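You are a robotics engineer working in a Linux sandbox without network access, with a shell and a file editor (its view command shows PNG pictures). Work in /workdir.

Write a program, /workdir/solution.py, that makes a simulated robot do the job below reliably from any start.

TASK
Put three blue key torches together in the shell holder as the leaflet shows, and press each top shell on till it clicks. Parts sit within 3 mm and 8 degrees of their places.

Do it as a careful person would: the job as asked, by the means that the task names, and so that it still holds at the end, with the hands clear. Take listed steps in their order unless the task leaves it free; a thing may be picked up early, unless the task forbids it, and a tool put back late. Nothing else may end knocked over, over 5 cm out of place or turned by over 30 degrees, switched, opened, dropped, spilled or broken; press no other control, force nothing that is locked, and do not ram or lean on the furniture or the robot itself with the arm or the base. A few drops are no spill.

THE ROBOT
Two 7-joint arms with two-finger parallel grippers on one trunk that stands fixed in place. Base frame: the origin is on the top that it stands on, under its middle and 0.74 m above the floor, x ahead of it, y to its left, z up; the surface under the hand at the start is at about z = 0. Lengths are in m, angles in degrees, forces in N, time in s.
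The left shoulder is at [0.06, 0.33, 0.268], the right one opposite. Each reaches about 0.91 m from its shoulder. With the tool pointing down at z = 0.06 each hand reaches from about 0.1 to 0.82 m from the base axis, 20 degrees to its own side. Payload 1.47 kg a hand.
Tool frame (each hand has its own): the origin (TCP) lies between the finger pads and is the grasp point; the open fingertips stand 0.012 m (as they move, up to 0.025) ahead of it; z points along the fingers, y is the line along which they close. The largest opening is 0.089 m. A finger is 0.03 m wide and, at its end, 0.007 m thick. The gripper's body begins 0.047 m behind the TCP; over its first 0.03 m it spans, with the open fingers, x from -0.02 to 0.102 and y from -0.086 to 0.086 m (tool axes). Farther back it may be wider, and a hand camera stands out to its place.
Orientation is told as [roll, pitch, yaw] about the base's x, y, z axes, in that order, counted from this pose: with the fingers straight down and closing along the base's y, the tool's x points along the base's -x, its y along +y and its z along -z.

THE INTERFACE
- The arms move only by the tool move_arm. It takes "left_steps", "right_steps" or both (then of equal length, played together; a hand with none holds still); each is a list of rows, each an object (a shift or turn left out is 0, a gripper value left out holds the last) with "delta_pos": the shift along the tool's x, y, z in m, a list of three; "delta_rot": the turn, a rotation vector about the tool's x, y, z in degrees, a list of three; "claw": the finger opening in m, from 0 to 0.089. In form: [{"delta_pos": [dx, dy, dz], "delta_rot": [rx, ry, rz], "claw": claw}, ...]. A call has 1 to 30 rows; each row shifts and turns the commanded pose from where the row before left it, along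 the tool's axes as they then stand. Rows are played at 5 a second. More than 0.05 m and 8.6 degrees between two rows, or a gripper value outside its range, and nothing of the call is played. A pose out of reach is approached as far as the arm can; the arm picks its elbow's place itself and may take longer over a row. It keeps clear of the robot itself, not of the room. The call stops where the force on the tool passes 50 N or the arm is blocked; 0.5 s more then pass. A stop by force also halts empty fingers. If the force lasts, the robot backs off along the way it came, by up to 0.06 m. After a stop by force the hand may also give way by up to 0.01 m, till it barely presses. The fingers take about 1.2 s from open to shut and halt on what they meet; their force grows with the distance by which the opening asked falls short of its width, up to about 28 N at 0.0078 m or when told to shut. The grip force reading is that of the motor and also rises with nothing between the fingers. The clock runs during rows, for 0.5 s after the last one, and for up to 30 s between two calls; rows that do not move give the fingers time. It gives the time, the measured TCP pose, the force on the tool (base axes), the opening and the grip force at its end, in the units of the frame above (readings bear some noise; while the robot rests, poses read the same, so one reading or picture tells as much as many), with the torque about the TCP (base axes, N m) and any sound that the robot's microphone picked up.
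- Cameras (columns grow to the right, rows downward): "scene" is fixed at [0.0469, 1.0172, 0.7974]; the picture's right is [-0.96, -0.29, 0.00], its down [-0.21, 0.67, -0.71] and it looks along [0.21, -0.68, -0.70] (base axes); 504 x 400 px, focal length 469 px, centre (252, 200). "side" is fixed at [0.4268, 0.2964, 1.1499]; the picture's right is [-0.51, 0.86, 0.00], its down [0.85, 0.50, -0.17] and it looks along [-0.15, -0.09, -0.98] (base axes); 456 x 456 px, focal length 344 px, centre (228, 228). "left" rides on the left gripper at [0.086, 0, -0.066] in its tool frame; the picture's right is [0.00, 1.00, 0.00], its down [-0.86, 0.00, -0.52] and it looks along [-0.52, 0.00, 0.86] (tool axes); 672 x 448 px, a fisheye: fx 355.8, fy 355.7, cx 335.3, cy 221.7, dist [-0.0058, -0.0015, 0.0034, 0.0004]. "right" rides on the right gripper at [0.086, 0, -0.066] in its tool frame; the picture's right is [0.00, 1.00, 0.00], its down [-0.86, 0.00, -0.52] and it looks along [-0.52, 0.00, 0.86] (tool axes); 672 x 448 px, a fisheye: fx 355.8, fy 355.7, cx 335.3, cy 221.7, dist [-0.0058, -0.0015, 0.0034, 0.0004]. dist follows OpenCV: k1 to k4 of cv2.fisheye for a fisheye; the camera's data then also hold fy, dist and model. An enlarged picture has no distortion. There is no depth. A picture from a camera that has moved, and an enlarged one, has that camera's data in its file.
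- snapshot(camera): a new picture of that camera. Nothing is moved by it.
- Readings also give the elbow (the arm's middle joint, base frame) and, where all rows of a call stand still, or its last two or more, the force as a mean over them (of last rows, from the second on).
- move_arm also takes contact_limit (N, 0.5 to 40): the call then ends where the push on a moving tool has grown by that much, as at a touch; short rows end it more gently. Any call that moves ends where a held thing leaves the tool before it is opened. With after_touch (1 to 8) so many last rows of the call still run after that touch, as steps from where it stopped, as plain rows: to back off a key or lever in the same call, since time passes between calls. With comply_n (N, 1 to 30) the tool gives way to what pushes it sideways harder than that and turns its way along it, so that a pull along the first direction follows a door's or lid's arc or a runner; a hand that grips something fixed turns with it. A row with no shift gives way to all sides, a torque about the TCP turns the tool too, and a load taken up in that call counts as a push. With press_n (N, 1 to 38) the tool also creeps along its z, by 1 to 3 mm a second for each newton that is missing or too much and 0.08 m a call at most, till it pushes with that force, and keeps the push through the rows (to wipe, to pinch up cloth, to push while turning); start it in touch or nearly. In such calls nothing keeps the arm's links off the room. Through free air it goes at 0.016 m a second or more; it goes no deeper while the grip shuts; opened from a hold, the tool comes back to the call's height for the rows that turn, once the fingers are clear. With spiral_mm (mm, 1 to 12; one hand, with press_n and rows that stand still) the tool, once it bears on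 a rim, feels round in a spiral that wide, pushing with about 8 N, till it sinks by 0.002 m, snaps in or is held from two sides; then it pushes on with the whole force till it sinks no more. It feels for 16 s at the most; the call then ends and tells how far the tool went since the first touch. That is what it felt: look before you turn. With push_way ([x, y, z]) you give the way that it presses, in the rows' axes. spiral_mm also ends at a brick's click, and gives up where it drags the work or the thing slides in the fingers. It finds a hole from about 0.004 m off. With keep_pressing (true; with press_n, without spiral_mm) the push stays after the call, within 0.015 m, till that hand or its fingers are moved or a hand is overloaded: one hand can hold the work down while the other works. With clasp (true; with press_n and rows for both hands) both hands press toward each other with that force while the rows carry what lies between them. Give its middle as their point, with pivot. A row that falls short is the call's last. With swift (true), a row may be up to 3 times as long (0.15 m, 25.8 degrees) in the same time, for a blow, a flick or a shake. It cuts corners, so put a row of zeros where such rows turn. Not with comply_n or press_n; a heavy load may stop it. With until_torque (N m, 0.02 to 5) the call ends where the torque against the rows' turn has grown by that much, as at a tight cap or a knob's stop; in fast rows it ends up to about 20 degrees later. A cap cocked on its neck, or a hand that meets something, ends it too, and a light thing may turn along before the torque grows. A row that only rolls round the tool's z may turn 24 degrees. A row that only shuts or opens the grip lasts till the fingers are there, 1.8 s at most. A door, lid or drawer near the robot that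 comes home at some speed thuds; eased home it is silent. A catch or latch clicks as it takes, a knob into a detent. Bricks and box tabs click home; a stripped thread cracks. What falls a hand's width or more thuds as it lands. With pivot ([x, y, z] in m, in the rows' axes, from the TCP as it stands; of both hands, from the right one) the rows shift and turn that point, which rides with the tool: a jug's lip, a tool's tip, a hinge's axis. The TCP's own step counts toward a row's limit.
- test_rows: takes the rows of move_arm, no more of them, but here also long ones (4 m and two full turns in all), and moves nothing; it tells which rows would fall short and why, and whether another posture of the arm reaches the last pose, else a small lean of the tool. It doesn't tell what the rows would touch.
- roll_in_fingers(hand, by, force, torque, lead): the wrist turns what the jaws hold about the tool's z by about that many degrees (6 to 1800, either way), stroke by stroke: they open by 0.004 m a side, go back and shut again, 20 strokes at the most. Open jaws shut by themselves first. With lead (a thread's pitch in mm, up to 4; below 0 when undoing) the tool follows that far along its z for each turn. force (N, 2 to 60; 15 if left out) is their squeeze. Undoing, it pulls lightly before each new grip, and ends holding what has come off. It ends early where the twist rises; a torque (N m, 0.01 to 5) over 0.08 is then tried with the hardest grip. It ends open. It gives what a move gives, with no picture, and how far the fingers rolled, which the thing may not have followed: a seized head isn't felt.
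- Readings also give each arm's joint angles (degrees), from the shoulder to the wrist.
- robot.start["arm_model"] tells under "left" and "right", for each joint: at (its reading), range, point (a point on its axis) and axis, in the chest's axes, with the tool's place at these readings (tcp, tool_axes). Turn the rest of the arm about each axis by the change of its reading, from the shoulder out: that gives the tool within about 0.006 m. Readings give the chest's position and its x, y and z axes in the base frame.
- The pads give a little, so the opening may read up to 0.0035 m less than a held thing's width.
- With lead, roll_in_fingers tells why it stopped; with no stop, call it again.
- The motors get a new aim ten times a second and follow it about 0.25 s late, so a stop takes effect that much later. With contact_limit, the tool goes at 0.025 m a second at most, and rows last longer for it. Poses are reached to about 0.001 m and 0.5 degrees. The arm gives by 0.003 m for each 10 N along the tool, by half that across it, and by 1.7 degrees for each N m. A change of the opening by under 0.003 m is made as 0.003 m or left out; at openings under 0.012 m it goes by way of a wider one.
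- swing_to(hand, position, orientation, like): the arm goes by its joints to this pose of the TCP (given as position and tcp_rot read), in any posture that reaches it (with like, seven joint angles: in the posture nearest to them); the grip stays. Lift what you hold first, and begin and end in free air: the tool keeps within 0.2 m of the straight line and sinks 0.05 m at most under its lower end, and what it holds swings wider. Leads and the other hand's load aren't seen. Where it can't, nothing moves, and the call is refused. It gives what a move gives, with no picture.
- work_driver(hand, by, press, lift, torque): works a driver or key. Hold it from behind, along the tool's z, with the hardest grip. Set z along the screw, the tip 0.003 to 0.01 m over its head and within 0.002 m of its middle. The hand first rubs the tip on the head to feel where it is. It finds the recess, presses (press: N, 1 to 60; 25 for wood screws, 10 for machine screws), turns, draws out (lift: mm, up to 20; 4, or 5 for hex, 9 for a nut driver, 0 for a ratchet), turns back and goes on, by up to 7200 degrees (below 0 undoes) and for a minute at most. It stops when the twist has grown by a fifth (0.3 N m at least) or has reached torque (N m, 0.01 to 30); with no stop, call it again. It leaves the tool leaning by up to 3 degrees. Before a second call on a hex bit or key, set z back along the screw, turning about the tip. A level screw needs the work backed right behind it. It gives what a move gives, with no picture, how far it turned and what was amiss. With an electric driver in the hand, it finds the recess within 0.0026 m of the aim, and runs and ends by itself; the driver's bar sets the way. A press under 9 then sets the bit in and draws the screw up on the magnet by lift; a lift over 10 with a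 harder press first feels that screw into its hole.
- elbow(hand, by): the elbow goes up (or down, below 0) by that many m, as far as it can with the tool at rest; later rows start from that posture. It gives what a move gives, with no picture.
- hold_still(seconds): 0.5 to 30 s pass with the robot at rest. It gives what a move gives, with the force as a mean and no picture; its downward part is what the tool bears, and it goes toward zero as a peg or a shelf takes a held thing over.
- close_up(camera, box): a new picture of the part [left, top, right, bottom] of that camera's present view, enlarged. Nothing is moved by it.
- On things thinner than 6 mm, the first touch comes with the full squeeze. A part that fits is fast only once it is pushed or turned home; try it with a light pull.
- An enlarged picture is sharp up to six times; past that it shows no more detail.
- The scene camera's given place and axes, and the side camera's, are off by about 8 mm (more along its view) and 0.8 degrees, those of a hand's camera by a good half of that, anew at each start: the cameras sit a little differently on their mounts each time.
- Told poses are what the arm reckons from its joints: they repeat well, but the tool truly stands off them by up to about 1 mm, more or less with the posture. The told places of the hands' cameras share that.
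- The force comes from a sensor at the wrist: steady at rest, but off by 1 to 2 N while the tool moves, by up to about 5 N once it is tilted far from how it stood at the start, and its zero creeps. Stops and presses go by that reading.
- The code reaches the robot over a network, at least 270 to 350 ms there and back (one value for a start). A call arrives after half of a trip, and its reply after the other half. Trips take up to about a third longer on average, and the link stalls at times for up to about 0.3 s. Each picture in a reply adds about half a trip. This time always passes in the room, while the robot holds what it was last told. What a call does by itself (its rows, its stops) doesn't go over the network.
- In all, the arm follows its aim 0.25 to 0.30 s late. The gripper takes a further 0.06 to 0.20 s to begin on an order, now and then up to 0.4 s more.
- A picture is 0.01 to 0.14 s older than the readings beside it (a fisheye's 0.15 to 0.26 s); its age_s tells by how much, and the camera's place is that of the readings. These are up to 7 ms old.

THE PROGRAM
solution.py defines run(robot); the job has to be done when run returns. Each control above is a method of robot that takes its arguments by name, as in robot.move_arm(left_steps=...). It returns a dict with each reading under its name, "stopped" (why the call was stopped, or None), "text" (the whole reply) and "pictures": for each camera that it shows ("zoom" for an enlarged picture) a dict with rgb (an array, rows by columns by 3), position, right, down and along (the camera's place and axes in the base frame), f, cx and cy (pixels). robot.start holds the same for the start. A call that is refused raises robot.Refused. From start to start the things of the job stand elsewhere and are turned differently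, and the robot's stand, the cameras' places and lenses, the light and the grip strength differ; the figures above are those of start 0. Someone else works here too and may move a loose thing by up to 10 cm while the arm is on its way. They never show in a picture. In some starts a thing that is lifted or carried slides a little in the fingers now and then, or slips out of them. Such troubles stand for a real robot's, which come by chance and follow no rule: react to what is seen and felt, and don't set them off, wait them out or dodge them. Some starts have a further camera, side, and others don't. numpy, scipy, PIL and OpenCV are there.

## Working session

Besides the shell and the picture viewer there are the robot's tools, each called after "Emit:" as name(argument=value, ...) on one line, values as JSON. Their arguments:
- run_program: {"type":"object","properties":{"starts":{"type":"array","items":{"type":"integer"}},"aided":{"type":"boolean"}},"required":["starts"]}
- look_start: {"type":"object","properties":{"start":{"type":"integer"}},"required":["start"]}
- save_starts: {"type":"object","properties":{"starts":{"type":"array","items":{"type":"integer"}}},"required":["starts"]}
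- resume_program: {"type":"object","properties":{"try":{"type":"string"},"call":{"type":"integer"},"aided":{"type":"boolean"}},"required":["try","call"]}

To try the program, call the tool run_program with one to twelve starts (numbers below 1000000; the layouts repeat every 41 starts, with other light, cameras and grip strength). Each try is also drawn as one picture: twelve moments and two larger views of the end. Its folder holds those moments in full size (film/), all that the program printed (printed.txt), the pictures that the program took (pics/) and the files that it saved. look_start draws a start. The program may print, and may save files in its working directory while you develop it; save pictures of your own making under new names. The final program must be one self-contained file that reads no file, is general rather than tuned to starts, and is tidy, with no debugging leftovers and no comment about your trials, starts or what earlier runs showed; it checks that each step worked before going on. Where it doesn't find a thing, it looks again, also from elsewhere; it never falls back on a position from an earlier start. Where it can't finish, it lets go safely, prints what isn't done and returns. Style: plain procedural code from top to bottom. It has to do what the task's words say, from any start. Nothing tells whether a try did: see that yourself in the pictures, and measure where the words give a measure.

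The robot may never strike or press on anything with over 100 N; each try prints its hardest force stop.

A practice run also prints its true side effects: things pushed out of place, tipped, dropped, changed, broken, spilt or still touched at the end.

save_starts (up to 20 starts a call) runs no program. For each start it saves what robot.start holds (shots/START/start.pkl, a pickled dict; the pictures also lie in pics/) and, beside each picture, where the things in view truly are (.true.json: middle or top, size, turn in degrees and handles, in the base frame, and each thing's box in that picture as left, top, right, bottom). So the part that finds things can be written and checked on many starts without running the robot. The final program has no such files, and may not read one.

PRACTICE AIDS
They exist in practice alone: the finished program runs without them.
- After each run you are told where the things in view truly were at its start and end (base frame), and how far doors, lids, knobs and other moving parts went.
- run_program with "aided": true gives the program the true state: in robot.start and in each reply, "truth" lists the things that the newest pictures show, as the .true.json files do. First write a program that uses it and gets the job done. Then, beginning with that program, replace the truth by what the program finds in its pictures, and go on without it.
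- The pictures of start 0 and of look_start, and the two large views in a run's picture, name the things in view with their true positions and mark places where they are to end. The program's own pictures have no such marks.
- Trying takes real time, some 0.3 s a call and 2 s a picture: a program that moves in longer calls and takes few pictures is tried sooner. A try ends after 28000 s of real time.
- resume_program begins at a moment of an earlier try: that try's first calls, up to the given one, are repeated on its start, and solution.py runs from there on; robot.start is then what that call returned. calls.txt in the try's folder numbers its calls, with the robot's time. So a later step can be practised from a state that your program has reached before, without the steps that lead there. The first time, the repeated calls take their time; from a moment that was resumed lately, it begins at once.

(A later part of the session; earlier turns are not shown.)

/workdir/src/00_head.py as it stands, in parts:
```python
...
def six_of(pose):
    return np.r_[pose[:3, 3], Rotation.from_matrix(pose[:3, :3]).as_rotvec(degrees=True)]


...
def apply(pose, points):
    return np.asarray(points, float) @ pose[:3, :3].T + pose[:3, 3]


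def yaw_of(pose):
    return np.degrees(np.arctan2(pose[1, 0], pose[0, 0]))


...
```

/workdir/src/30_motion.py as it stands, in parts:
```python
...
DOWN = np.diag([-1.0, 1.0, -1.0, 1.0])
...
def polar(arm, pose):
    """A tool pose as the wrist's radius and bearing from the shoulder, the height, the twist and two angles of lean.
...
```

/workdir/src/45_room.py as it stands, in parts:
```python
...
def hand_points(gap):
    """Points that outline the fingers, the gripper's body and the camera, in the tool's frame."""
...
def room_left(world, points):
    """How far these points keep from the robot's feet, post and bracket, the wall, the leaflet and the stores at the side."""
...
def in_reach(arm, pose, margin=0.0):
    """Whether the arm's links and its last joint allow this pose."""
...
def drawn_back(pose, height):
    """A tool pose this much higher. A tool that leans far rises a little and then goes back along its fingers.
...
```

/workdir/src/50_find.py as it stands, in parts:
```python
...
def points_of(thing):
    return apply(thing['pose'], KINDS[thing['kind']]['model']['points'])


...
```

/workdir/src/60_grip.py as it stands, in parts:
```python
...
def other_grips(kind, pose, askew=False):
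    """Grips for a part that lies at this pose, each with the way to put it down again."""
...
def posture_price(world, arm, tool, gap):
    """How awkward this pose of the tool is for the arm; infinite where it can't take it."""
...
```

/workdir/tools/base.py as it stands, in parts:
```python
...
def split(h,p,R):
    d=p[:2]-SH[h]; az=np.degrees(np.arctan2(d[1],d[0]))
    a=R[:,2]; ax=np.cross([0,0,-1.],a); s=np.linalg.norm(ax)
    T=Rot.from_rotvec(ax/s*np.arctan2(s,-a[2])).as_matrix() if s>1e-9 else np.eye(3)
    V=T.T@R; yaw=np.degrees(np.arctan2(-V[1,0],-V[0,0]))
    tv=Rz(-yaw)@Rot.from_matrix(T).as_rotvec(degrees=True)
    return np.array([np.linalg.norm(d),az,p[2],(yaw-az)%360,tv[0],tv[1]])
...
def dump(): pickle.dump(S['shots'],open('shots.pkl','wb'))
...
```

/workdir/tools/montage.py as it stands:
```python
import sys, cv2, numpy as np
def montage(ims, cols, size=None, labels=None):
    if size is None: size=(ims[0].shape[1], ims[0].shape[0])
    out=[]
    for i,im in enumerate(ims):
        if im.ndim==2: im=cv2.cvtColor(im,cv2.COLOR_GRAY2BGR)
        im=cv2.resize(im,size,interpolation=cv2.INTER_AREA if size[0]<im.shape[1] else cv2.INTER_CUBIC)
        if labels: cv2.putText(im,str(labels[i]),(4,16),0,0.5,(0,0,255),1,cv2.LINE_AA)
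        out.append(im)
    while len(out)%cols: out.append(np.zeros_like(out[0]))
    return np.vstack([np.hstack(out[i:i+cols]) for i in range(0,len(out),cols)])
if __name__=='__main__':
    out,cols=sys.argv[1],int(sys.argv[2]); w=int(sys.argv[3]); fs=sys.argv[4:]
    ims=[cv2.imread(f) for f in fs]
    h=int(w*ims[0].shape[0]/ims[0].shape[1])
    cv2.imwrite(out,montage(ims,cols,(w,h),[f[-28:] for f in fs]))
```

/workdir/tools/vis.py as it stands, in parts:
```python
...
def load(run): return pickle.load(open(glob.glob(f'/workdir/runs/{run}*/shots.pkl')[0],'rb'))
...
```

View /workdir/runs/086_start132/film.png

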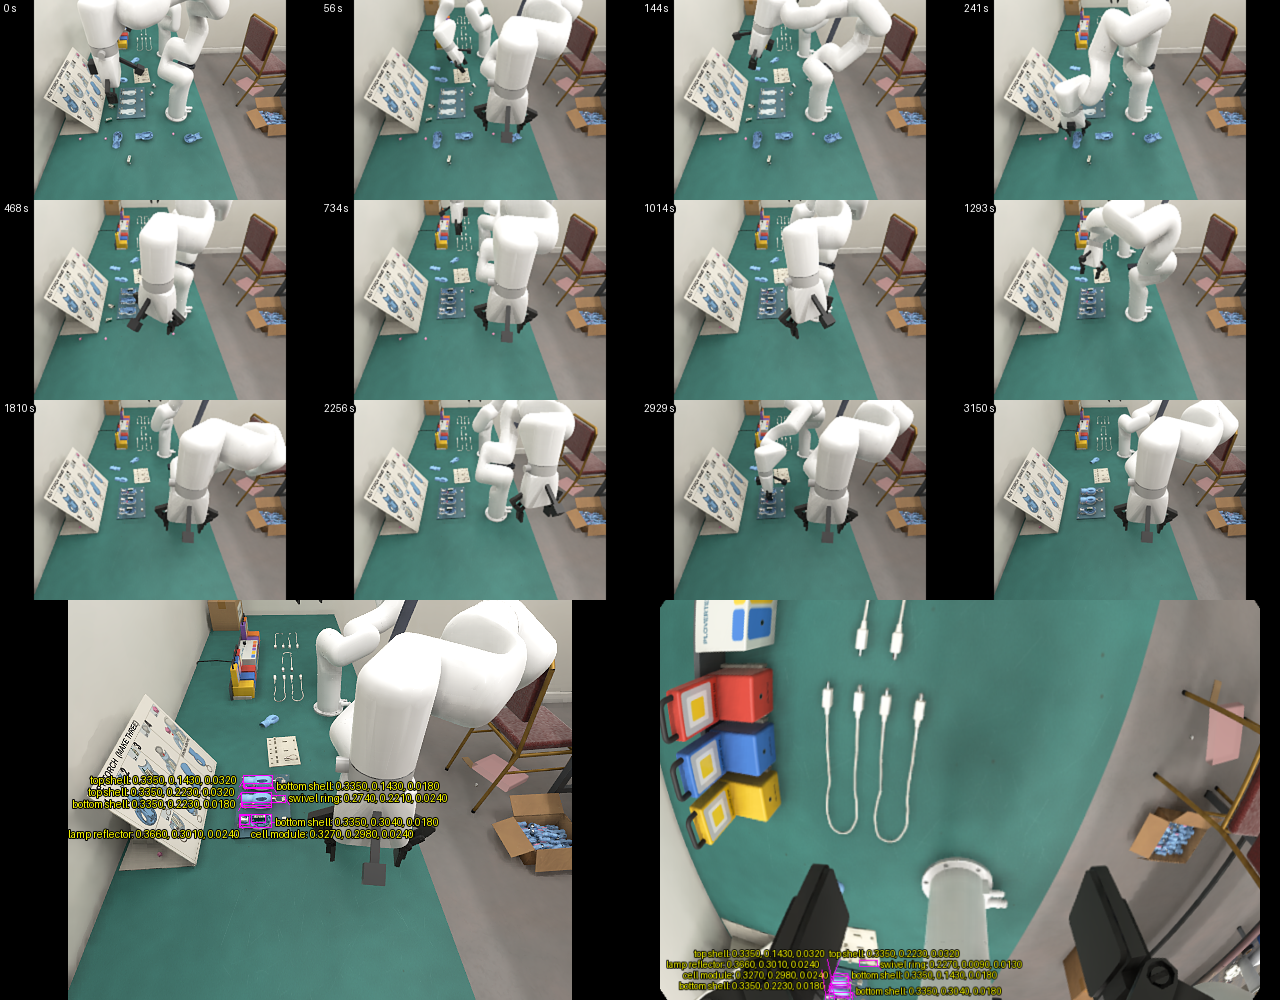

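```bash
cd /workdir; ls runs/086_start132/film; python - <<'E'
import cv2,glob,numpy as np
fs=sorted(glob.glob('runs/086_start132/film/*'))
ims=[cv2.imread(f) for f in fs]
print([(f.split('/')[-1],i.shape) for f,i in zip(fs,ims)])
sel=[ims[0],ims[5],ims[6],ims[11]]
out=[cv2.resize(i[150:330,20:200],None,fx=3.5,fy=3.5,interpolation=cv2.INTER_CUBIC) for i in sel]
cv2.imwrite('v/m.png',np.vstack([np.hstack(out[:2]),np.hstack(out[2:])]))
E
grep -n "def leaflet" -A8 src/15_models.py; cat tools/see.py
```

```text
00_0s.png
01_56s.png
02_144s.png
03_241s.png
04_468s.png
05_734s.png
06_1014s.png
07_1293s.png
08_1810s.png
09_2256s.png
10_2929s.png
11_3150s.png
[('00_0s.png', (400, 640, 3)), ('01_56s.png', (400, 640, 3)), ('02_144s.png', (400, 640, 3)), ('03_241s.png', (400, 640, 3)), ('04_468s.png', (400, 640, 3)), ('05_734s.png', (400, 640, 3)), ('06_1014s.png', (400, 640, 3)), ('07_1293s.png', (400, 640, 3)), ('08_1810s.png', (400, 640, 3)), ('09_2256s.png', (400, 640, 3)), ('10_2929s.png', (400, 640, 3)), ('11_3150s.png', (400, 640, 3))]
105:def leaflet():
106-    """The corners of the leaning card and of its foot; its front edge lies along y."""
107-    return np.array([(x, y, z) for y in (-212, 212) for x, z in ((0, 0), (150, 265), (190, 0))], float)
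108-
109-
110-def holder_body():
111-    """Points on the plate, and on the pins and blocks that stand round the nests."""
112-    places = [(-39.5, 19), (-39.5, -15.8), (35.5, 19.3), (35.5, -19.3), (47.5, 13.3), (47.5, -13.3)]
113-    nest = np.vstack([prism(circle(3, 8) + place, 8, 16)[0] for place in places] + [BLOCK])
exec(open('/workdir/tools/vis.py').read())
run,s=sys.argv[1],int(sys.argv[2]); ks=[int(k) for k in sys.argv[3:]]
ims=[np.ascontiguousarray(runview(run,s,k)['rgb'][:,:,::-1]) for k in ks]
tile(ims,min(len(ks),3),400,labels=[str(k) for k in ks])
for k in ks: print(k,six_of(runview(run,s,k)['tool']@DOWN).round(0))
```

View /workdir/v/m.png

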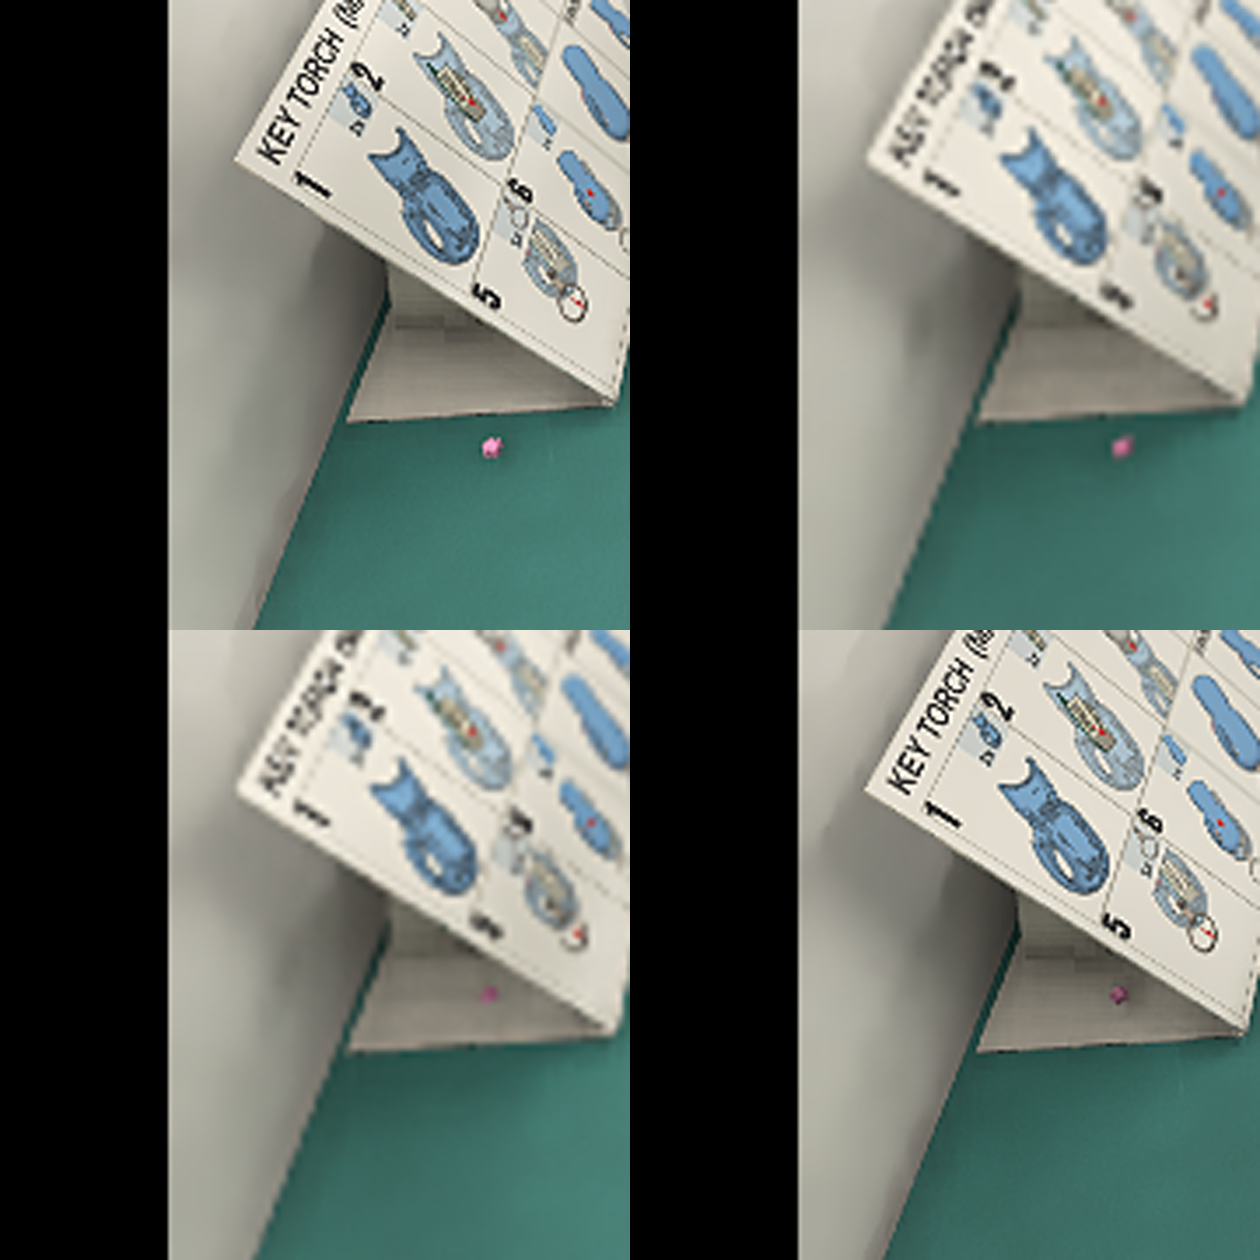

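```bash
cd /workdir; ls runs | awk -F_start '{print $2%41, $0}' | sort -n | awk '{a[$1]=a[$1]" "$2} END{for(k in a) print k, a[k]}' | sort -n | cut -c1-250; ls shots; cat > /tmp/pos.py <<'E'
exec(open('/workdir/tools/vis.py').read())
seen={}
for d in sorted(glob.glob('/workdir/runs/*_start*')):
    ws=sorted(glob.glob(d+'/world_*.pkl'),key=lambda f:int(f.split('_')[-1][:-4]))
    if not ws: continue
    n=int(ws[0].split('_')[-1][:-4])
    if n>140: continue
    w=pickle.load(open(ws[0],'rb'))
    if any('nest' in t for t in w['things']): continue
    s=int(d.split('start')[-1])
    seen[s]=w
pickle.dump(seen,open('/tmp/firstworlds.pkl','wb'))
for s,w in sorted(seen.items(),key=lambda x:(x[0]%41,x[0])):
    w.setdefault('wall',w['holder'][0,3]+363)
    rs=sorted((round(float(room_left(w,points_of(t)))),t['kind'][:4],tuple(t['pose'][:2,3].round().astype(int).tolist())) for t in w['things'])
    print(s%41,s,w['holder'][:2,3].round(),len(w['things']),rs[:3])
E
python /tmp/pos.py
```

```text
0  002_start0 003_start0 004_start0 005_start0 006_start0 007_start0 008_start0 009_start0 010_start0 011_start0 012_start0 013_start0 014_start0 015_start0 016_start0 017_start0 018_start0 019_start0 022_start0 023_start0 024_start0 050_start41 067_
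1  008_start1 017_start1 050_start42 053_start42 055_start42 056_start42 077_start83 083_start124
2  008_start2 020_start2 050_start43 051_start43 052_start43 054_start43 083_start125
3  008_start3 020_start3 026_start3 032_start3 050_start44 067_start85 076_start85 083_start126
4  008_start4 020_start4 026_start4 032_start4 050_start45 077_start86 083_start127
5  008_start5 020_start5 032_start5 050_start46 083_start128
6  008_start6 020_start6 021_start6 057_start47 063_start47 067_start88 068_start88 083_start129 084_start129 085_start129
7  008_start7 020_start7 025_start7 057_start48 077_start89 086_start130
8  008_start8 025_start8 057_start49 086_start131
9  008_start9 025_start9 033_start9 034_start9 035_start9 040_start9 042_start9 047_start9 048_start9 057_start50 067_start91 074_start91 075_start91 086_start132
10  025_start10 057_start51 077_start92 078_start92 079_start92 086_start133
11  025_start11 026_start11 033_start11 049_start11 057_start52 060_start52 061_start52 062_start52 064_start52 086_start134
12  025_start12 026_start12 027_start12 028_start12 029_start12 030_start12 031_start12 033_start12 036_start12 037_start12 038_start12 039_start12 041_start12 043_start12 044_start12 045_start12 057_start53 058_start53 059_start53 086_start135
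13  025_start13 033_start13 046_start13 065_start54 077_start95 080_start95 081_start95 082_start95 086_start136
14  025_start14 026_start14 032_start14 065_start55
15  025_start15 065_start56 066_start56
16  025_start16 065_start57
17  025_start17 065_start58
18  025_start18 065_start59
19  065_start60
0
1
10
11
12
13
14
15
16
17
18
19
2
3
4
5
6
7
8
9
0 0 [384. 270.] 18 [(20, 'cell', (462, 151)), (28, 'top ', (432, 29)), (53, 'cell', (173, 292))]
0 41 [385. 270.] 18 [(20, 'cell', (463, 153)), (27, 'top ', (433, 29)), (53, 'cell', (174, 293))]
0 82 [385. 271.] 18 [(20, 'cell', (463, 154)), (27, 'top ', (433, 31)), (53, 'cell', (173, 293))]
0 123 [384. 270.] 18 [(20, 'cell', (462, 151)), (29, 'top ', (432, 29)), (53, 'cell', (173, 293))]
1 1 [384.  70.] 18 [(20, 'top ', (447, -115)), (36, 'refl', (523, -305)), (53, 'bott', (568, 246))]
1 42 [384.  70.] 18 [(21, 'top ', (447, -116)), (37, 'refl', (523, -306)), (52, 'bott', (571, 245))]
1 83 [384.  70.] 18 [(20, 'top ', (447, -115)), (35, 'refl', (525, -304)), (55, 'bott', (569, 248))]
1 124 [385.  70.] 18 [(20, 'top ', (448, -115)), (36, 'refl', (525, -305)), (53, 'bott', (571, 247))]
2 2 [384. 370.] 18 [(21, 'cell', (468, 617)), (34, 'butt', (469, 544)), (51, 'butt', (555, 701))]
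2 43 [384. 370.] 18 [(21, 'cell', (468, 619)), (34, 'butt', (469, 544)), (50, 'butt', (556, 700))]
2 125 [384. 370.] 18 [(21, 'cell', (468, 617)), (32, 'butt', (470, 545)), (45, 'butt', (555, 699))]
3 3 [384. 270.] 18 [(17, 'top ', (484, 346)), (25, 'butt', (497, 423)), (37, 'bott', (186, 263))]
3 44 [384. 271.] 18 [(14, 'top ', (485, 348)), (23, 'butt', (497, 426)), (37, 'bott', (186, 264))]
3 85 [384. 270.] 18 [(14, 'top ', (485, 345)), (21, 'butt', (498, 423)), (37, 'bott', (186, 263))]
3 126 [383. 270.] 18 [(14, 'top ', (484, 344)), (22, 'butt', (497, 422)), (37, 'bott', (185, 262))]
4 4 [335. 120.] 18 [(20, 'top ', (432, 19)), (28, 'bott', (431, 196)), (29, 'cell', (53, 437))]
4 45 [334. 120.] 18 [(19, 'top ', (433, 21)), (27, 'bott', (431, 197)), (29, 'cell', (52, 437))]
4 86 [334. 120.] 18 [(20, 'top ', (432, 21)), (28, 'cell', (49, 436)), (29, 'bott', (429, 198))]
4 127 [334. 120.] 18 [(20, 'top ', (431, 20)), (28, 'bott', (430, 196)), (30, 'cell', (51, 438))]
5 5 [385. 370.] 18 [(31, 'cell', (470, 362)), (38, 'top ', (610, 86)), (48, 'refl', (165, 394))]
5 46 [384. 370.] 18 [(31, 'cell', (469, 362)), (37, 'top ', (610, 86)), (48, 'refl', (165, 394))]
5 128 [384. 370.] 18 [(29, 'cell', (468, 362)), (36, 'top ', (610, 87)), (47, 'refl', (164, 394))]
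6 6 [384. 170.] 18 [(26, 'top ', (106, -26)), (34, 'cell', (137, 403)), (43, 'butt', (496, 417))]
6 47 [385. 170.] 18 [(28, 'top ', (108, -26)), (36, 'cell', (138, 405)), (40, 'top ', (414, -57))]
6 88 [384. 170.] 18 [(27, 'top ', (108, -24)), (35, 'cell', (136, 405)), (41, 'butt', (496, 419))]
6 129 [384. 170.] 18 [(26, 'top ', (106, -25)), (37, 'cell', (138, 406)), (40, 'butt', (496, 418))]
7 7 [384.  70.] 18 [(29, 'top ', (464, -119)), (33, 'cell', (480, 230)), (49, 'cell', (466, 342))]
7 48 [384.  70.] 18 [(23, 'top ', (462, -120)), (34, 'cell', (479, 230)), (52, 'cell', (465, 341))]
7 89 [384.  70.] 18 [(31, 'top ', (462, -120)), (34, 'cell', (479, 230)), (50, 'cell', (465, 341))]
7 130 [384.  70.] 18 [(30, 'top ', (463, -121)), (32, 'cell', (481, 230)), (49, 'cell', (467, 342))]
8 8 [384. -30.] 18 [(14, 'cell', (489, 28)), (16, 'top ', (455, -212)), (23, 'refl', (488, -80))]
8 49 [385. -30.] 18 [(14, 'top ', (458, -213)), (15, 'cell', (489, 28)), (21, 'refl', (491, -80))]
8 131 [385. -30.] 18 [(14, 'cell', (491, 28)), (15, 'top ', (457, -212)), (21, 'refl', (490, -80))]
9 9 [335. 220.] 18 [(16, 'refl', (68, 35)), (20, 'cell', (438, 359)), (23, 'butt', (565, 461))]
9 50 [334. 220.] 18 [(16, 'refl', (68, 35)), (20, 'butt', (565, 461)), (21, 'cell', (437, 360))]
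9 91 [334. 220.] 18 [(16, 'refl', (68, 35)), (19, 'cell', (438, 360)), (23, 'cell', (431, 252))]
9 132 [334. 221.] 18 [(15, 'refl', (66, 36)), (19, 'butt', (563, 461)), (21, 'cell', (436, 360))]
10 10 [384. -30.] 18 [(24, 'cell', (496, 117)), (28, 'bott', (504, 251)), (31, 'refl', (128, -253))]
10 51 [385. -30.] 18 [(21, 'cell', (497, 118)), (29, 'bott', (505, 252)), (31, 'refl', (126, -252))]
10 92 [384. -31.] 18 [(23, 'cell', (498, 116)), (27, 'refl', (125, -256)), (30, 'bott', (506, 251))]
10 133 [385. -30.] 18 [(25, 'cell', (499, 117)), (28, 'bott', (507, 252)), (29, 'refl', (127, -255))]
11 11 [334.  20.] 18 [(15, 'cell', (437, 128)), (24, 'refl', (64, -62)), (31, 'butt', (427, -39))]
11 52 [335.  20.] 18 [(15, 'cell', (437, 128)), (26, 'refl', (65, -64)), (30, 'butt', (428, -41))]
11 134 [334.  20.] 18 [(15, 'cell', (436, 127)), (24, 'refl', (64, -64)), (31, 'butt', (428, -42))]
12 12 [334. 120.] 18 [(16, 'butt', (453, 59)), (20, 'cell', (438, 233)), (25, 'butt', (27, 246))]
12 53 [334. 120.] 18 [(16, 'butt', (453, 59)), (20, 'cell', (438, 233)), (24, 'butt', (28, 248))]
12 135 [335. 119.] 18 [(15, 'butt', (455, 59)), (19, 'cell', (439, 233)), (24, 'butt', (28, 247))]
13 13 [384. 170.] 18 [(13, 'cell', (494, 174)), (20, 'refl', (56, 60)), (33, 'cell', (590, 434))]
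13 54 [384. 170.] 18 [(14, 'cell', (494, 174)), (21, 'refl', (56, 61)), (31, 'cell', (588, 435))]
13 95 [385. 170.] 18 [(13, 'cell', (495, 175)), (22, 'refl', (57, 61)), (34, 'cell', (591, 435))]
13 136 [384. 170.] 18 [(13, 'cell', (495, 175)), (21, 'refl', (56, 61)), (34, 'cell', (590, 435))]
14 14 [384.  70.] 18 [(24, 'top ', (624, -174)), (25, 'cell', (498, 138)), (30, 'top ', (462, -111))]
14 55 [385.  70.] 18 [(22, 'top ', (625, -172)), (25, 'cell', (499, 137)), (29, 'top ', (464, -109))]
15 15 [385. -29.] 18 [(44, 'refl', (105, -17)), (46, 'bott', (451, 166)), (51, 'top ', (411, -241))]
15 56 [385. -30.] 18 [(42, 'refl', (103, -19)), (45, 'bott', (452, 164)), (52, 'top ', (410, -241))]
16 16 [384. 120.] 18 [(29, 'bott', (483, 82)), (45, 'top ', (443, -163)), (48, 'refl', (470, -92))]
16 57 [384. 119.] 18 [(27, 'bott', (483, 81)), (43, 'top ', (441, -163)), (46, 'refl', (469, -93))]
17 17 [385. 170.] 18 [(37, 'top ', (447, 1)), (44, 'butt', (465, 167)), (52, 'cell', (113, 450))]
17 58 [384. 170.] 18 [(35, 'top ', (446, 2)), (43, 'butt', (464, 168)), (52, 'cell', (112, 450))]
18 18 [385.  20.] 18 [(20, 'top ', (460, -163)), (32, 'cell', (505, 277)), (37, 'butt', (480, 150))]
18 59 [384.  20.] 18 [(18, 'top ', (460, -162)), (29, 'cell', (504, 277)), (35, 'butt', (479, 150))]
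19 60 [385. 170.] 18 [(31, 'cell', (152, 374)), (56, 'top ', (542, -132)), (62, 'bott', (196, 249))]
```

```bash
cd /workdir; grep -n -B12 -m1 "NO WAY" runs/086_start135/log.txt | cut -c1-330; grep -c asked runs/086_start135/log.txt; for r in 057_start53 045_start12 033_start12 ; do echo == $r; grep -A6 "^button to" runs/$r/log.txt | grep -B1 -A5 "look button left \[ *2[0-9]\." | cut -c1-220 | head -12; grep -B1 "^button to" runs/$r/log.txt | cut -c1-200; done; for r in 057_start50 067_start91 033_start9; do echo == $r;  grep -B1 "^button to" runs/$r/log.txt | cut -c1-200; grep -A6 "look button left \[ *56" runs/$r/log.txt | cut -c1-200; done
```

```text
288-  check reflector [-0.06  0.6  -1.63  3.07 -0.48 -0.33] 0.76 
289-=== saved at call 407 cpu 130.07
290-   asked left [ 239.38 -114.84   29.44  177.34    0.25  -35.86] 11.9 25.31 12.15 left hand would fall short: row 25, 26, 27 (row 25: the arm would meet the robot's body; short by 0.004 m and 0.0 degrees; no clear posture reaches the last pos
291-   asked right [373.19  81.52  26.43 210.91  -0.32  58.1 ] 11.9 19.14 13.74 right hand would fall short: row 25, 26 (row 25: joint 1, 2 at its end (1 is at the shoulder); short by 0.008 m and 0.0 degrees; no clear posture reaches the la
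292-   asked right [397.54  76.94  26.41 225.5   -0.3   58.14] 11.9 19.4 14.8 right hand would fall short: row 24, 25, 26 (row 24: the arm would meet the robot's body; short by 0.003 m and 0.0 degrees; no clear posture reaches the last po
293-   asked left [ 237.35 -121.16   29.45  173.67    0.22  -35.82] 11.9 19.33 14.87 left hand would fall short: row 25, 26, 27, 28 (row 25: the arm would meet the robot's body; short by 0.005 m and 0.0 degrees; no clear posture reaches the last
294-   asked right [428.57  73.62  26.4  238.84  -0.27  58.18] 11.9 19.37 16.44 right hand would fall short: row 25, 26, 27 (row 25: the arm would meet the robot's body; short by 0.016 m and 0.0 degrees; no clear posture reaches the last po
295-   asked left [ 239.93 -114.6    29.44  177.11    0.25  -36.13] 13.1 27.35 16.5 left hand would fall short: row 25, 26, 27 (row 25: the arm would meet the robot's body; short by 0.004 m and 0.0 degrees; no clear posture reaches the last pos
296-   asked left [230.61 -89.52  29.43 192.01   0.3  -36.05] 11.9 18.69 16.71 left hand would fall short: row 19 (row 19: the arm would meet the robot's body; short by 0.006 m and 0.0 degrees; another posture of the arm reaches the last p
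297-   asked left [ 237.78 -120.95   29.43  173.46    0.22  -36.09] 13.1 21.14 17.66 left hand would fall short: row 25, 26, 27, 28 (row 25: the arm would meet the robot's body; short by 0.005 m and 0.0 degrees; no clear posture reaches the last
298-   asked right [429.36  73.56  26.48 238.9   -0.27  57.89] 13.1 21.17 22.28 right hand would fall short: row 25, 26, 27 (row 25: the arm would meet the robot's body; short by 0.016 m and 0.0 degrees; no clear posture reaches the last po
299-   asked right [398.4   76.86  26.5  225.58  -0.3   57.85] 13.1 21.44 22.81 right hand would fall short: row 24, 25, 26 (row 24: the arm would meet the robot's body; short by 0.004 m and 0.0 degrees; no clear posture reaches the last po
300:NO WAY button
50
== 057_start53
=== saved at call 323 cpu 85.24
button to 0 left price 1.79 relay
--
=== saved at call 344 cpu 86.4
button to 0 left price 0.0 
--
   asked right [549.2   45.52  25.48 298.35   0.     0.  ] 13.1 25.12 5.72 every row is in reach
button to 1 right price 5.72 relay
--
=== saved at call 388 cpu 93.58
button to 1 right price 0.0 
--
   asked right [373.76  81.59  26.2  210.94  -0.26  58.  ] 11.9 19.15 12.81 right hand would fall short: row 25, 26 (row 25: joint 1, 2 at its end (1 is at the shoulder); short by 0.008 m and 0.0 degr
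button to 2 right price 12.81 relay
--
=== saved at call 448 cpu 104.42
button to 2 right price 0.0 
--
=== saved at call 454 cpu 104.97
button to 2 right price 0.0 
== 045_start12
button to 2 left price 10.03 relay
[1]   look button left [ 27.33 243.5   -0.41   0.05   0.17  91.75] moved [ 2.19 -0.4  -4.27 -0.4  -1.55 -0.6 ] [0.84, 0.84, 0.37]
    lower 5 [ 0.07 -0.1   4.92] [-0.09 -0.04 -0.05] [0.3 0.1 0.2] 18.9
      >> stopped in row 4 (left hand): the force on the tool changed by as much as was asked; the commanded pose now lies on the row's line, as far along as the tool got []
    lower -9 [-0.03 -0.7  -0.08] [-0.15 -0.04 -0.13] [ 0.8 -0.1  1.2] 18.9
  gripped -0.04 12.0 [ 0.71 -0.16  0.32] [-0.23  0.5  -0.08]
    lower 12 [ 0.16 -5.81 11.85] [-0.22  0.43 -0.03] [ 0.4 -0.4  0.1] 12.0
   asked right [354.62  87.37  36.26 194.78  -0.25  58.  ] 11.9 18.7 15.44 every row is in reach
button to 2 right price 15.44 relay
--
   asked left [235.59 -89.66  33.57 191.82   0.59 -36.  ] 11.9 18.69 10.03 every row is in reach
button to 2 left price 10.03 relay
--
=== saved at call 487 cpu 2.62
button to 2 left price 0.0 
== 033_start12
button to 2 left price 11.58 relay
[90]   look button left [ 28.15 246.65  -0.1    0.27  -0.17  92.41] moved [ 0.12 -0.97  0.34 -0.43 -0.48 -0.26] [0.77, 0.77, 0.45]
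    lower 5 [ -9.79 -12.34  25.49] [-0.08  0.14  0.06] [ 0.7 -0.5  0.3] 25.5
  gripped 25.49 25.5 [ 0.7 -0.5  0.3] [ -9.79 -12.34  25.49]
  GRIP FAILED
  opened 25.5 [ 0.82 -0.56  0.25]
=== saved at call 427 cpu 104.87
button to 2 left price 15.2 relay
[91]   look button left [ 27.96 246.03  -0.26   0.3    0.01  92.46] moved [-0.61  0.22 -0.15  0.13  0.09  0.05] [0.75, 0.75, 0.35]
    lower 5 [ -8.72 -12.3   26.34] [ 0.16  0.15 -0.09] [ 0.7 -0.6  0.7] 25.2
  gripped 26.34 25.2 [ 0.7 -0.6  0.7] [ -8.72 -12.3   26.34]
  GRIP FAILED
=== saved at call 334 cpu 89.73
button to 0 left price 1.79 relay
--
=== saved at call 353 cpu 90.69
button to 0 left price 0.0 
--
=== saved at call 377 cpu 96.7
button to 1 right price 3.99 relay
--
=== saved at call 395 cpu 97.62
button to 1 right price 0.0 
--
=== saved at call 416 cpu 103.95
button to 2 left price 11.58 relay
--
=== saved at call 427 cpu 104.87
button to 2 left price 15.2 relay
--
  found button [ 27.59 247.1   -0.46   0.22   0.27  92.56] 92.56 0.69
button to 2 left price 11.22 relay
--
=== saved at call 490 cpu 426.24
button to 2 right price 11.52 relay
--
=== saved at call 504 cpu 427.16
button to 2 right price 14.98 relay
--
=== saved at call 512 cpu 427.89
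button to 2 left price 15.47 relay
== 057_start50
=== saved at call 362 cpu 99.19
button to 0 left price 0.0 
--
=== saved at call 383 cpu 105.1
button to 1 left price 2.25 relay
--
=== saved at call 398 cpu 106.12
button to 1 left price 0.0 
--
   asked left [432.1   39.88  26.02  99.53  -0.47  58.  ] 13.1 19.18 12.09 every row is in reach
button to 2 left price 12.09 relay
--
=== saved at call 435 cpu 113.3
button to 2 left price 0.0 
[93]   look button left [ 563.61  461.39   -0.79   -0.05   -0.07 -130.86] moved [ 0.58 -0.7   0.   -0.32 -0.45 -0.48] [0.86, 0.86, 0.28]
    lower 5 [-0.39 -0.71  5.1 ] [ 0.08 -0.28  0.02] [0.1 0.8 0. ] 19.6
      >> stopped in row 5 (left hand): the force on the tool changed by as much as was asked; the commanded pose now lies on the row's line, as far along as the tool got []
    lower -9 [0.01 0.29 0.1 ] [ 0.08 -0.28  0.02] [-0.1  0.8  0.3] 19.6
  gripped 0.42 12.8 [-0.2   0.53 -0.03] [ 0.21 -0.01  0.3 ]
    lower 12 [-7.94  7.52 11.89] [ 0.2  -0.04 -0.13] [0.  0.9 0. ] 12.8
      >> stopped in row 10 (left hand): the force on the tool changed by as much as was asked; the commanded pose now lies on the row's line, as far along as the tool got []
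== 067_start91
=== saved at call 419 cpu 116.17
button to 0 left price 0.0 
--
=== saved at call 435 cpu 118.13
button to 0 left price 2.26 relay
--
=== saved at call 437 cpu 119.52
button to 0 left price 2.2 relay
--
   asked left [219.53  16.95  27.12  73.08  -0.    -0.  ] 11.9 23.9 1.0 every row is in reach
button to 0 left price 1.0 
--
   asked left [379.04   0.28  25.87 338.19   0.09   0.  ] 13.1 25.12 8.64 every row is in reach
button to 1 left price 8.64 relay
--
=== saved at call 492 cpu 128.6
button to 1 left price 5.0 relay
--
=== saved at call 508 cpu 130.01
button to 1 left price 5.0 relay
--
=== saved at call 524 cpu 131.4
button to 1 left price 5.0 relay
--
=== saved at call 540 cpu 132.7
button to 1 left price 5.0 relay
--
=== saved at call 556 cpu 134.07
button to 1 left price 5.0 relay
--
=== saved at call 572 cpu 135.4
button to 1 left price 5.0 relay
--
=== saved at call 588 cpu 136.77
button to 1 left price 5.0 relay
--
=== saved at call 604 cpu 138.16
button to 1 left price 5.0 relay
--
=== saved at call 620 cpu 139.57
button to 1 left price 5.0 relay
--
=== saved at call 636 cpu 140.89
button to 1 left price 5.0 relay
--
=== saved at call 652 cpu 142.19
button to 1 left price 5.0 relay
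--
=== saved at call 668 cpu 143.54
button to 1 left price 5.0 relay
--
=== saved at call 684 cpu 144.87
button to 1 left price 5.0 relay
--
=== saved at call 700 cpu 146.21
button to 1 left price 5.0 relay
--
=== saved at call 716 cpu 147.56
button to 1 left price 5.0 relay
--
=== saved at call 732 cpu 149.0
button to 1 left price 5.0 relay
--
=== saved at call 748 cpu 150.39
button to 1 left price 5.0 relay
--
=== saved at call 764 cpu 151.87
button to 1 left price 5.0 relay
--
=== saved at call 780 cpu 153.32
button to 1 left price 5.0 relay
== 033_start9
NO WAY reflector
button to 0 left price 1.0 
--
=== saved at call 493 cpu 343.73
button to 1 left price 2.28 relay
--
=== saved at call 508 cpu 344.62
button to 1 left price 1.0 
```

```bash
cd /workdir; grep -n "def button" -A10 src/15_models.py; grep -n "^KINDS" -A24 src/15_models.py; cat dev/cover.py | head -40; cat > /tmp/w.py <<'E'
exec(open('/workdir/tools/vis.py').read())
w=pickle.load(open('/workdir/runs/086_start132/world_414.pkl','rb'))
t=[t for t in w['things'] if t['kind']=='button' and 'nest' not in t][0]
print(six_of(t['pose']), six_of(w['leaflet']), w['wall'])
gs=other_grips('button',t['pose'],True)
arm=w['arms'][0]
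for g in gs:
    tool=t['pose']@g['pose']
    p=polar(arm,tool); gap=g['span']+3
    above=drawn_back(tool,50)
    sight = np.linspace((above @ arm['eye'])[:3, 3], tool[:3, 3], 12)
    r=[room_left(w,apply(drawn_back(tool, z), hand_points(gap))) for z in (0,17,34,50)]
    if min(r)>-3 and in_reach(arm,tool):
        print(round(g['price'],2),g['width'],round(g['span'],1),'yaw',round(yaw_of(tool@DOWN)),p.round(0),np.round(r,0),round(room_left(w,sight)),in_reach(arm,above,3),posture_price(w,arm,tool,gap))
E
python /tmp/w.py | head -60
```

```text
79:def button():
80-    rings = [wire(rounded(-2.77, 2.77, -2.02, 2.02, radius), y)[0]
81-             for y, radius in ((-0.09, 1.76), (4.24, 1.76), (5.12, 1.52), (5.76, 0.88), (6.0, 0.15))]
82-    return mesh([box(-2.45, 2.45, -5.9, -2.19, 0, 7.55), box(-6.56, 6.56, -2.19, -0.09, 0, 7.55),
83-                 moved(shift(z=3.78) @ turn(x=-90), loft(rings, caps=True))])
84-
85-
86-def swivel_ring():
87-    loop = [(-1.02, 13.1), (-1.02, 14.6), (-0.7, 14.9), (0.7, 14.9), (1.02, 14.6), (1.02, 13.1), (-1.02, 13.1)]
88-    barrel = [(3.82, 2.62), (6.86, 4.24), (13.96, 4.24), (14.85, 3.35), (14.85, 1.94), (18.81, 1.94),
89-              (18.81, 3.35), (19.7, 4.24), (22.07, 4.24), (22.96, 3.35)]
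119:KINDS = {
120-    'bottom shell': dict(model=bottom_shell(), colours=['blue'], seat=shift(),
121-                         downs=[(0, 0, -1), (0, 0, 1)], twins=[shift()]),
122-    'cell module': dict(model=cell_module(), colours=['pale'], seat=shift(-7.7, -2.5, 7.07),
123-                        downs=[(0, 0, -1), (0, -1, 0), (-0.12, 1, 0), (0, 0, 1)], twins=[shift()]),
124-    'reflector': dict(model=reflector(), colours=['pale'], seat=shift(31, 0, RIM),
125-                      downs=[(-0.25, 0, -1), (1, 0, 0), (-1, 0, 0)], twins=[turn(x=a) for a in range(0, 360, 30)]),
126-    'button': dict(model=button(), colours=['pink'], seat=NOTCH @ shift(0, 1.44, 0.1),
127-                   downs=[(0, 0, -1), (0, -1, 0), (0, 1, 0), (1, 0.45, 0)], twins=[shift(), shift(z=7.55) @ turn(y=180)]),
128-    'swivel ring': dict(model=swivel_ring(), colours=['tray', 'pale'], seat=shift(-60.2, 1.65, RIM),
129-                        downs=[(-0.107, 0, -1)], twins=[shift(), turn(x=180)]),
130-    'top shell': dict(model=top_shell(), colours=['blue'], seat=shift(),
131-                      downs=[(0, 0, -1), (0, 0, 1)], twins=[shift()]),
132-}
133-HOLDER = holder((-1, 0, 1))
134-NEST = holder((0,))
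135-BLOCK = grid((-86, -74), (-5, 8), (0, 15))
136-HOLDER_BODY = holder_body()
137-TRAY = np.vstack([grid((-31, 77), (-29, 29), (0, BOARD)), grid((-25, -19), (-5, 5), (8, 11.7)), grid((3, 20), (-6, 6), (8.5, 8.5)),
138-                  grid((43, 50), (-12.5, 12.5), (8, 17)), grid((61, 70), (-13.5, 13.5), (8, 8))])
139-
140-

def run(robot):
    world = resumed(robot)
    world['things'] = []
    rng = np.random.default_rng(SEED)
    LOG2 = open('cover.txt', 'w')
    for n in range(COUNT):
        kind = ['reflector', 'button', 'cell module', 'reflector', 'top shell', 'button', 'cell module', 'bottom shell'][n % 8]
        which = rng.choice([0, 1, 2, 2]) if kind != 'reflector' else rng.choice([0, 1, 2, 2, 2])
        place = np.array(POSTS[which][0], float)
        az = rng.uniform(-90, 90) if which == 2 else rng.uniform(-115, 115)
        pose0 = turn(z=rng.uniform(0, 360)) @ lying(kind, KINDS[kind]['downs'][0])
        u = np.array([np.cos(np.radians(az)), np.sin(np.radians(az))])
        gap = rng.uniform(10, 22) if which == 2 else rng.uniform(20, 28)
        r = POSTS[which][2][0] + gap - (apply(pose0, KINDS[kind]['model']['points'])[:, :2] @ u).min()
        thing = dict(kind=kind, pose=shift(*(place + r * u)) @ pose0)
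        world['things'] = [thing]
        c0, t0 = CALLS[0], time.process_time()
        found = None
        for skews in ((0,), (10, -10, 20, -20, 30, -30)):
            ways = ways_to_take(world, thing, other_grips(kind, thing['pose'], skews))
            found = next((w for w in ways[:40] if allowed(world, thing, w)), None)
            if found: break
        LOG2.write('%s at %s r %d az %d yaw %d: ways %d calls %d cpu %.0f -> %s\n' % (kind, thing['pose'][:2, 3].round(), r, az, yaw_of(thing['pose']), len(ways), CALLS[0] - c0, time.process_time() - t0,
            found and (found['arm']['hand'], len(skews), polar(found['arm'], thing['pose'] @ found['pose']).round(), found['width'], round(found['span']), round(found['price'], 1))))
        LOG2.flush()
[ 563.11  461.04   -1.28    0.33   -0.16 -130.33] [478. 223.   0.   0.   0.   0.] 691.0
2.82 13.1 13.1 yaw -40 [449.  31.  28. 289.   0. -36.] [-2.  6. 13. 21.] 31 True inf
3.04 11.9 13.1 yaw -110 [583.  23.  28. 227.   0. -24.] [-2.  3. 10. 17.] 26 True inf
3.42 13.1 13.1 yaw 139 [437.  36.  27. 104.  -0.  48.] [ 1. 12. 24. 36.] 34 True inf
3.64 11.9 13.1 yaw -111 [618.  26.  28. 223.   0. -36.] [ 1.  9. 15. 11.] 32 True inf
3.67 13.1 13.3 yaw -50 [475.  31.  28. 278.   0. -36.] [ 1.  7. 17. 26.] 31 True inf
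3.88 13.1 13.1 yaw -60 [502.  26.  28. 274.   0. -24.] [-2.  3.  9. 15.] 27 True inf
3.9 11.9 13.4 yaw -100 [569.  24.  28. 236.   0. -24.] [-1.  5. 12. 19.] 26 True inf
3.92 13.1 13.1 yaw 139 [431.  40.  26. 100.  -0.  58.] [ 6. 18. 36. 53.] 37 True 3.7802305260022764
4.27 13.1 13.3 yaw 150 [405.  35.  27. 115.  -0.  48.] [-2.  8. 19. 29.] 32 True inf
4.27 13.1 13.3 yaw 129 [471.  37.  27.  93.  -0.  48.] [ 2. 14. 28. 42.] 35 True 7.557866797666941
4.48 13.1 13.1 yaw -61 [501.  32.  28. 268.   0. -36.] [ 1.  8. 19. 29.] 32 True inf
4.5 11.9 13.4 yaw -101 [599.  28.  28. 232.   0. -36.] [ 2. 11. 23. 35.] 32 True 6.562802546768603
4.73 11.9 13.4 yaw -90 [554.  25.  28. 245.   0. -24.] [ 2.  7. 15. 22.] 26 True 6.658577717235152
4.77 13.1 13.3 yaw 149 [393.  39.  25. 111.  -0.  58.] [ 4. 15. 29. 42.] 35 True 7.273390484326944
4.77 13.1 13.3 yaw 129 [470.  40.  26.  89.  -0.  58.] [ 6. 21. 42. 61.] 39 True 3.7658205134074136
4.78 13.1 13.6 yaw -70 [519.  26.  28. 264.   0. -24.] [-1.  4. 11. 17.] 27 True inf
5.08 13.1 13.1 yaw 119 [504.  37.  27.  83.  -0.  48.] [ 4. 15. 32. 47.] 37 True 7.239196033680537
5.1 11.9 13.4 yaw 79 [627.  31.  27.  49.  -0.  48.] [ 4. 17. 35. 32.] 37 True 6.271782600086328
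5.33 11.9 13.4 yaw -91 [577.  29.  28. 240.   0. -36.] [ 4. 13. 26. 37.] 32 True 3.103737135877657
5.38 13.1 13.6 yaw -71 [527.  31.  29. 258.   0. -36.] [ 1.  9. 21. 32.] 32 True 6.73368148458668
5.53 11.9 13.1 yaw -80 [537.  25.  28. 254.   0. -24.] [-0.  5. 12. 20.] 26 True inf
5.58 13.1 13.1 yaw 160 [359.  36.  25. 124.  -0.  58.] [-1.  7. 21. 30.] 32 True inf
5.58 13.1 13.1 yaw 119 [509.  40.  26.  80.  -0.  58.] [ 7. 24. 47. 59.] 40 True 3.6011268001850683
5.6 11.9 13.4 yaw 79 [647.  33.  25.  46.  -0.  58.] [ 9. 28. 26. 22.] 41 False inf
5.73 13.1 14.5 yaw -80 [536.  25.  28. 254.   0. -24.] [ 0.  5. 13. 20.] 27 True inf
5.93 11.9 13.4 yaw 89 [600.  33.  27.  57.  -0.  48.] [ 7. 21. 40. 57.] 37 True 3.568157533649321
5.98 13.1 13.6 yaw 109 [538.  36.  27.  74.  -0.  48.] [ 5. 17. 34. 50.] 37 True 4.040434643606011
6.13 11.9 13.1 yaw -81 [553.  30.  28. 249.   0. -36.] [ 2. 11. 23. 35.] 32 True 6.529480527201872
6.33 13.1 14.5 yaw -81 [552.  30.  29. 249.   0. -36.] [ 3. 11. 23. 35.] 32 True 6.423716861816592
6.43 11.9 13.6 yaw -70 [520.  26.  28. 264.   0. -24.] [-2.  3. 10. 17.] 26 True inf
6.43 11.9 13.4 yaw 89 [617.  35.  25.  54.  -0.  58.] [12. 31. 46. 20.] 42 True 2.6233224495251077
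6.48 13.1 13.6 yaw 109 [547.  39.  26.  71.  -0.  58.] [ 8. 26. 52. 37.] 41 True 3.3490525888789535
6.64 13.1 15.1 yaw -90 [552.  25.  28. 245.   0. -24.] [ 2.  8. 15. 22.] 27 True 6.521663671350905
6.73 11.9 13.1 yaw 99 [570.  35.  27.  65.  -0.  48.] [ 6. 19. 37. 54.] 37 True 3.7977839768683452
6.93 13.1 14.5 yaw 99 [569.  35.  27.  65.  -0.  48.] [ 6. 19. 36. 53.] 38 True 3.786222613054531
7.03 11.9 13.6 yaw -71 [528.  31.  28. 258.   0. -36.] [ 1.  9. 21. 32.] 32 True inf
7.23 11.9 13.1 yaw 99 [584.  37.  25.  62.  -0.  58.] [10. 29. 50. 24.] 41 True 3.069933488839058
7.23 13.1 15.1 yaw -91 [576.  29.  29. 240.   0. -36.] [ 5. 14. 26. 38.] 33 True 2.9739459545846785
7.43 13.1 14.5 yaw 99 [583.  37.  26.  62.  -0.  58.] [10. 29. 51. 26.] 42 True 2.9743869761242876
7.5 13.1 15.4 yaw -100 [567.  24.  28. 236.   0. -24.] [-0.  5. 13. 19.] 27 True inf
7.63 11.9 13.6 yaw 109 [538.  36.  27.  74.  -0.  48.] [ 4. 17. 34. 51.] 37 True 4.167712525049785
7.83 13.1 15.1 yaw 89 [599.  33.  27.  57.  -0.  48.] [ 7. 20. 39. 56.] 38 True 3.621629153059291
8.1 13.1 15.4 yaw -101 [597.  28.  29. 232.   0. -36.] [ 3. 11. 23. 35.] 32 True 6.467351230163876
8.13 11.9 13.6 yaw 109 [547.  39.  25.  71.  -0.  58.] [ 8. 26. 52. 36.] 41 True 3.4725197654275006
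8.33 13.1 15.1 yaw 89 [616.  35.  26.  54.  -0.  58.] [12. 32. 47. 21.] 42 True 2.5037816306214493
8.7 13.1 15.4 yaw 79 [626.  31.  27.  48.  -0.  48.] [ 3. 16. 35. 33.] 38 True 6.321868736964495
9.2 13.1 15.4 yaw 79 [646.  33.  26.  46.  -0.  58.] [10. 29. 28. 23.] 42 False inf
```

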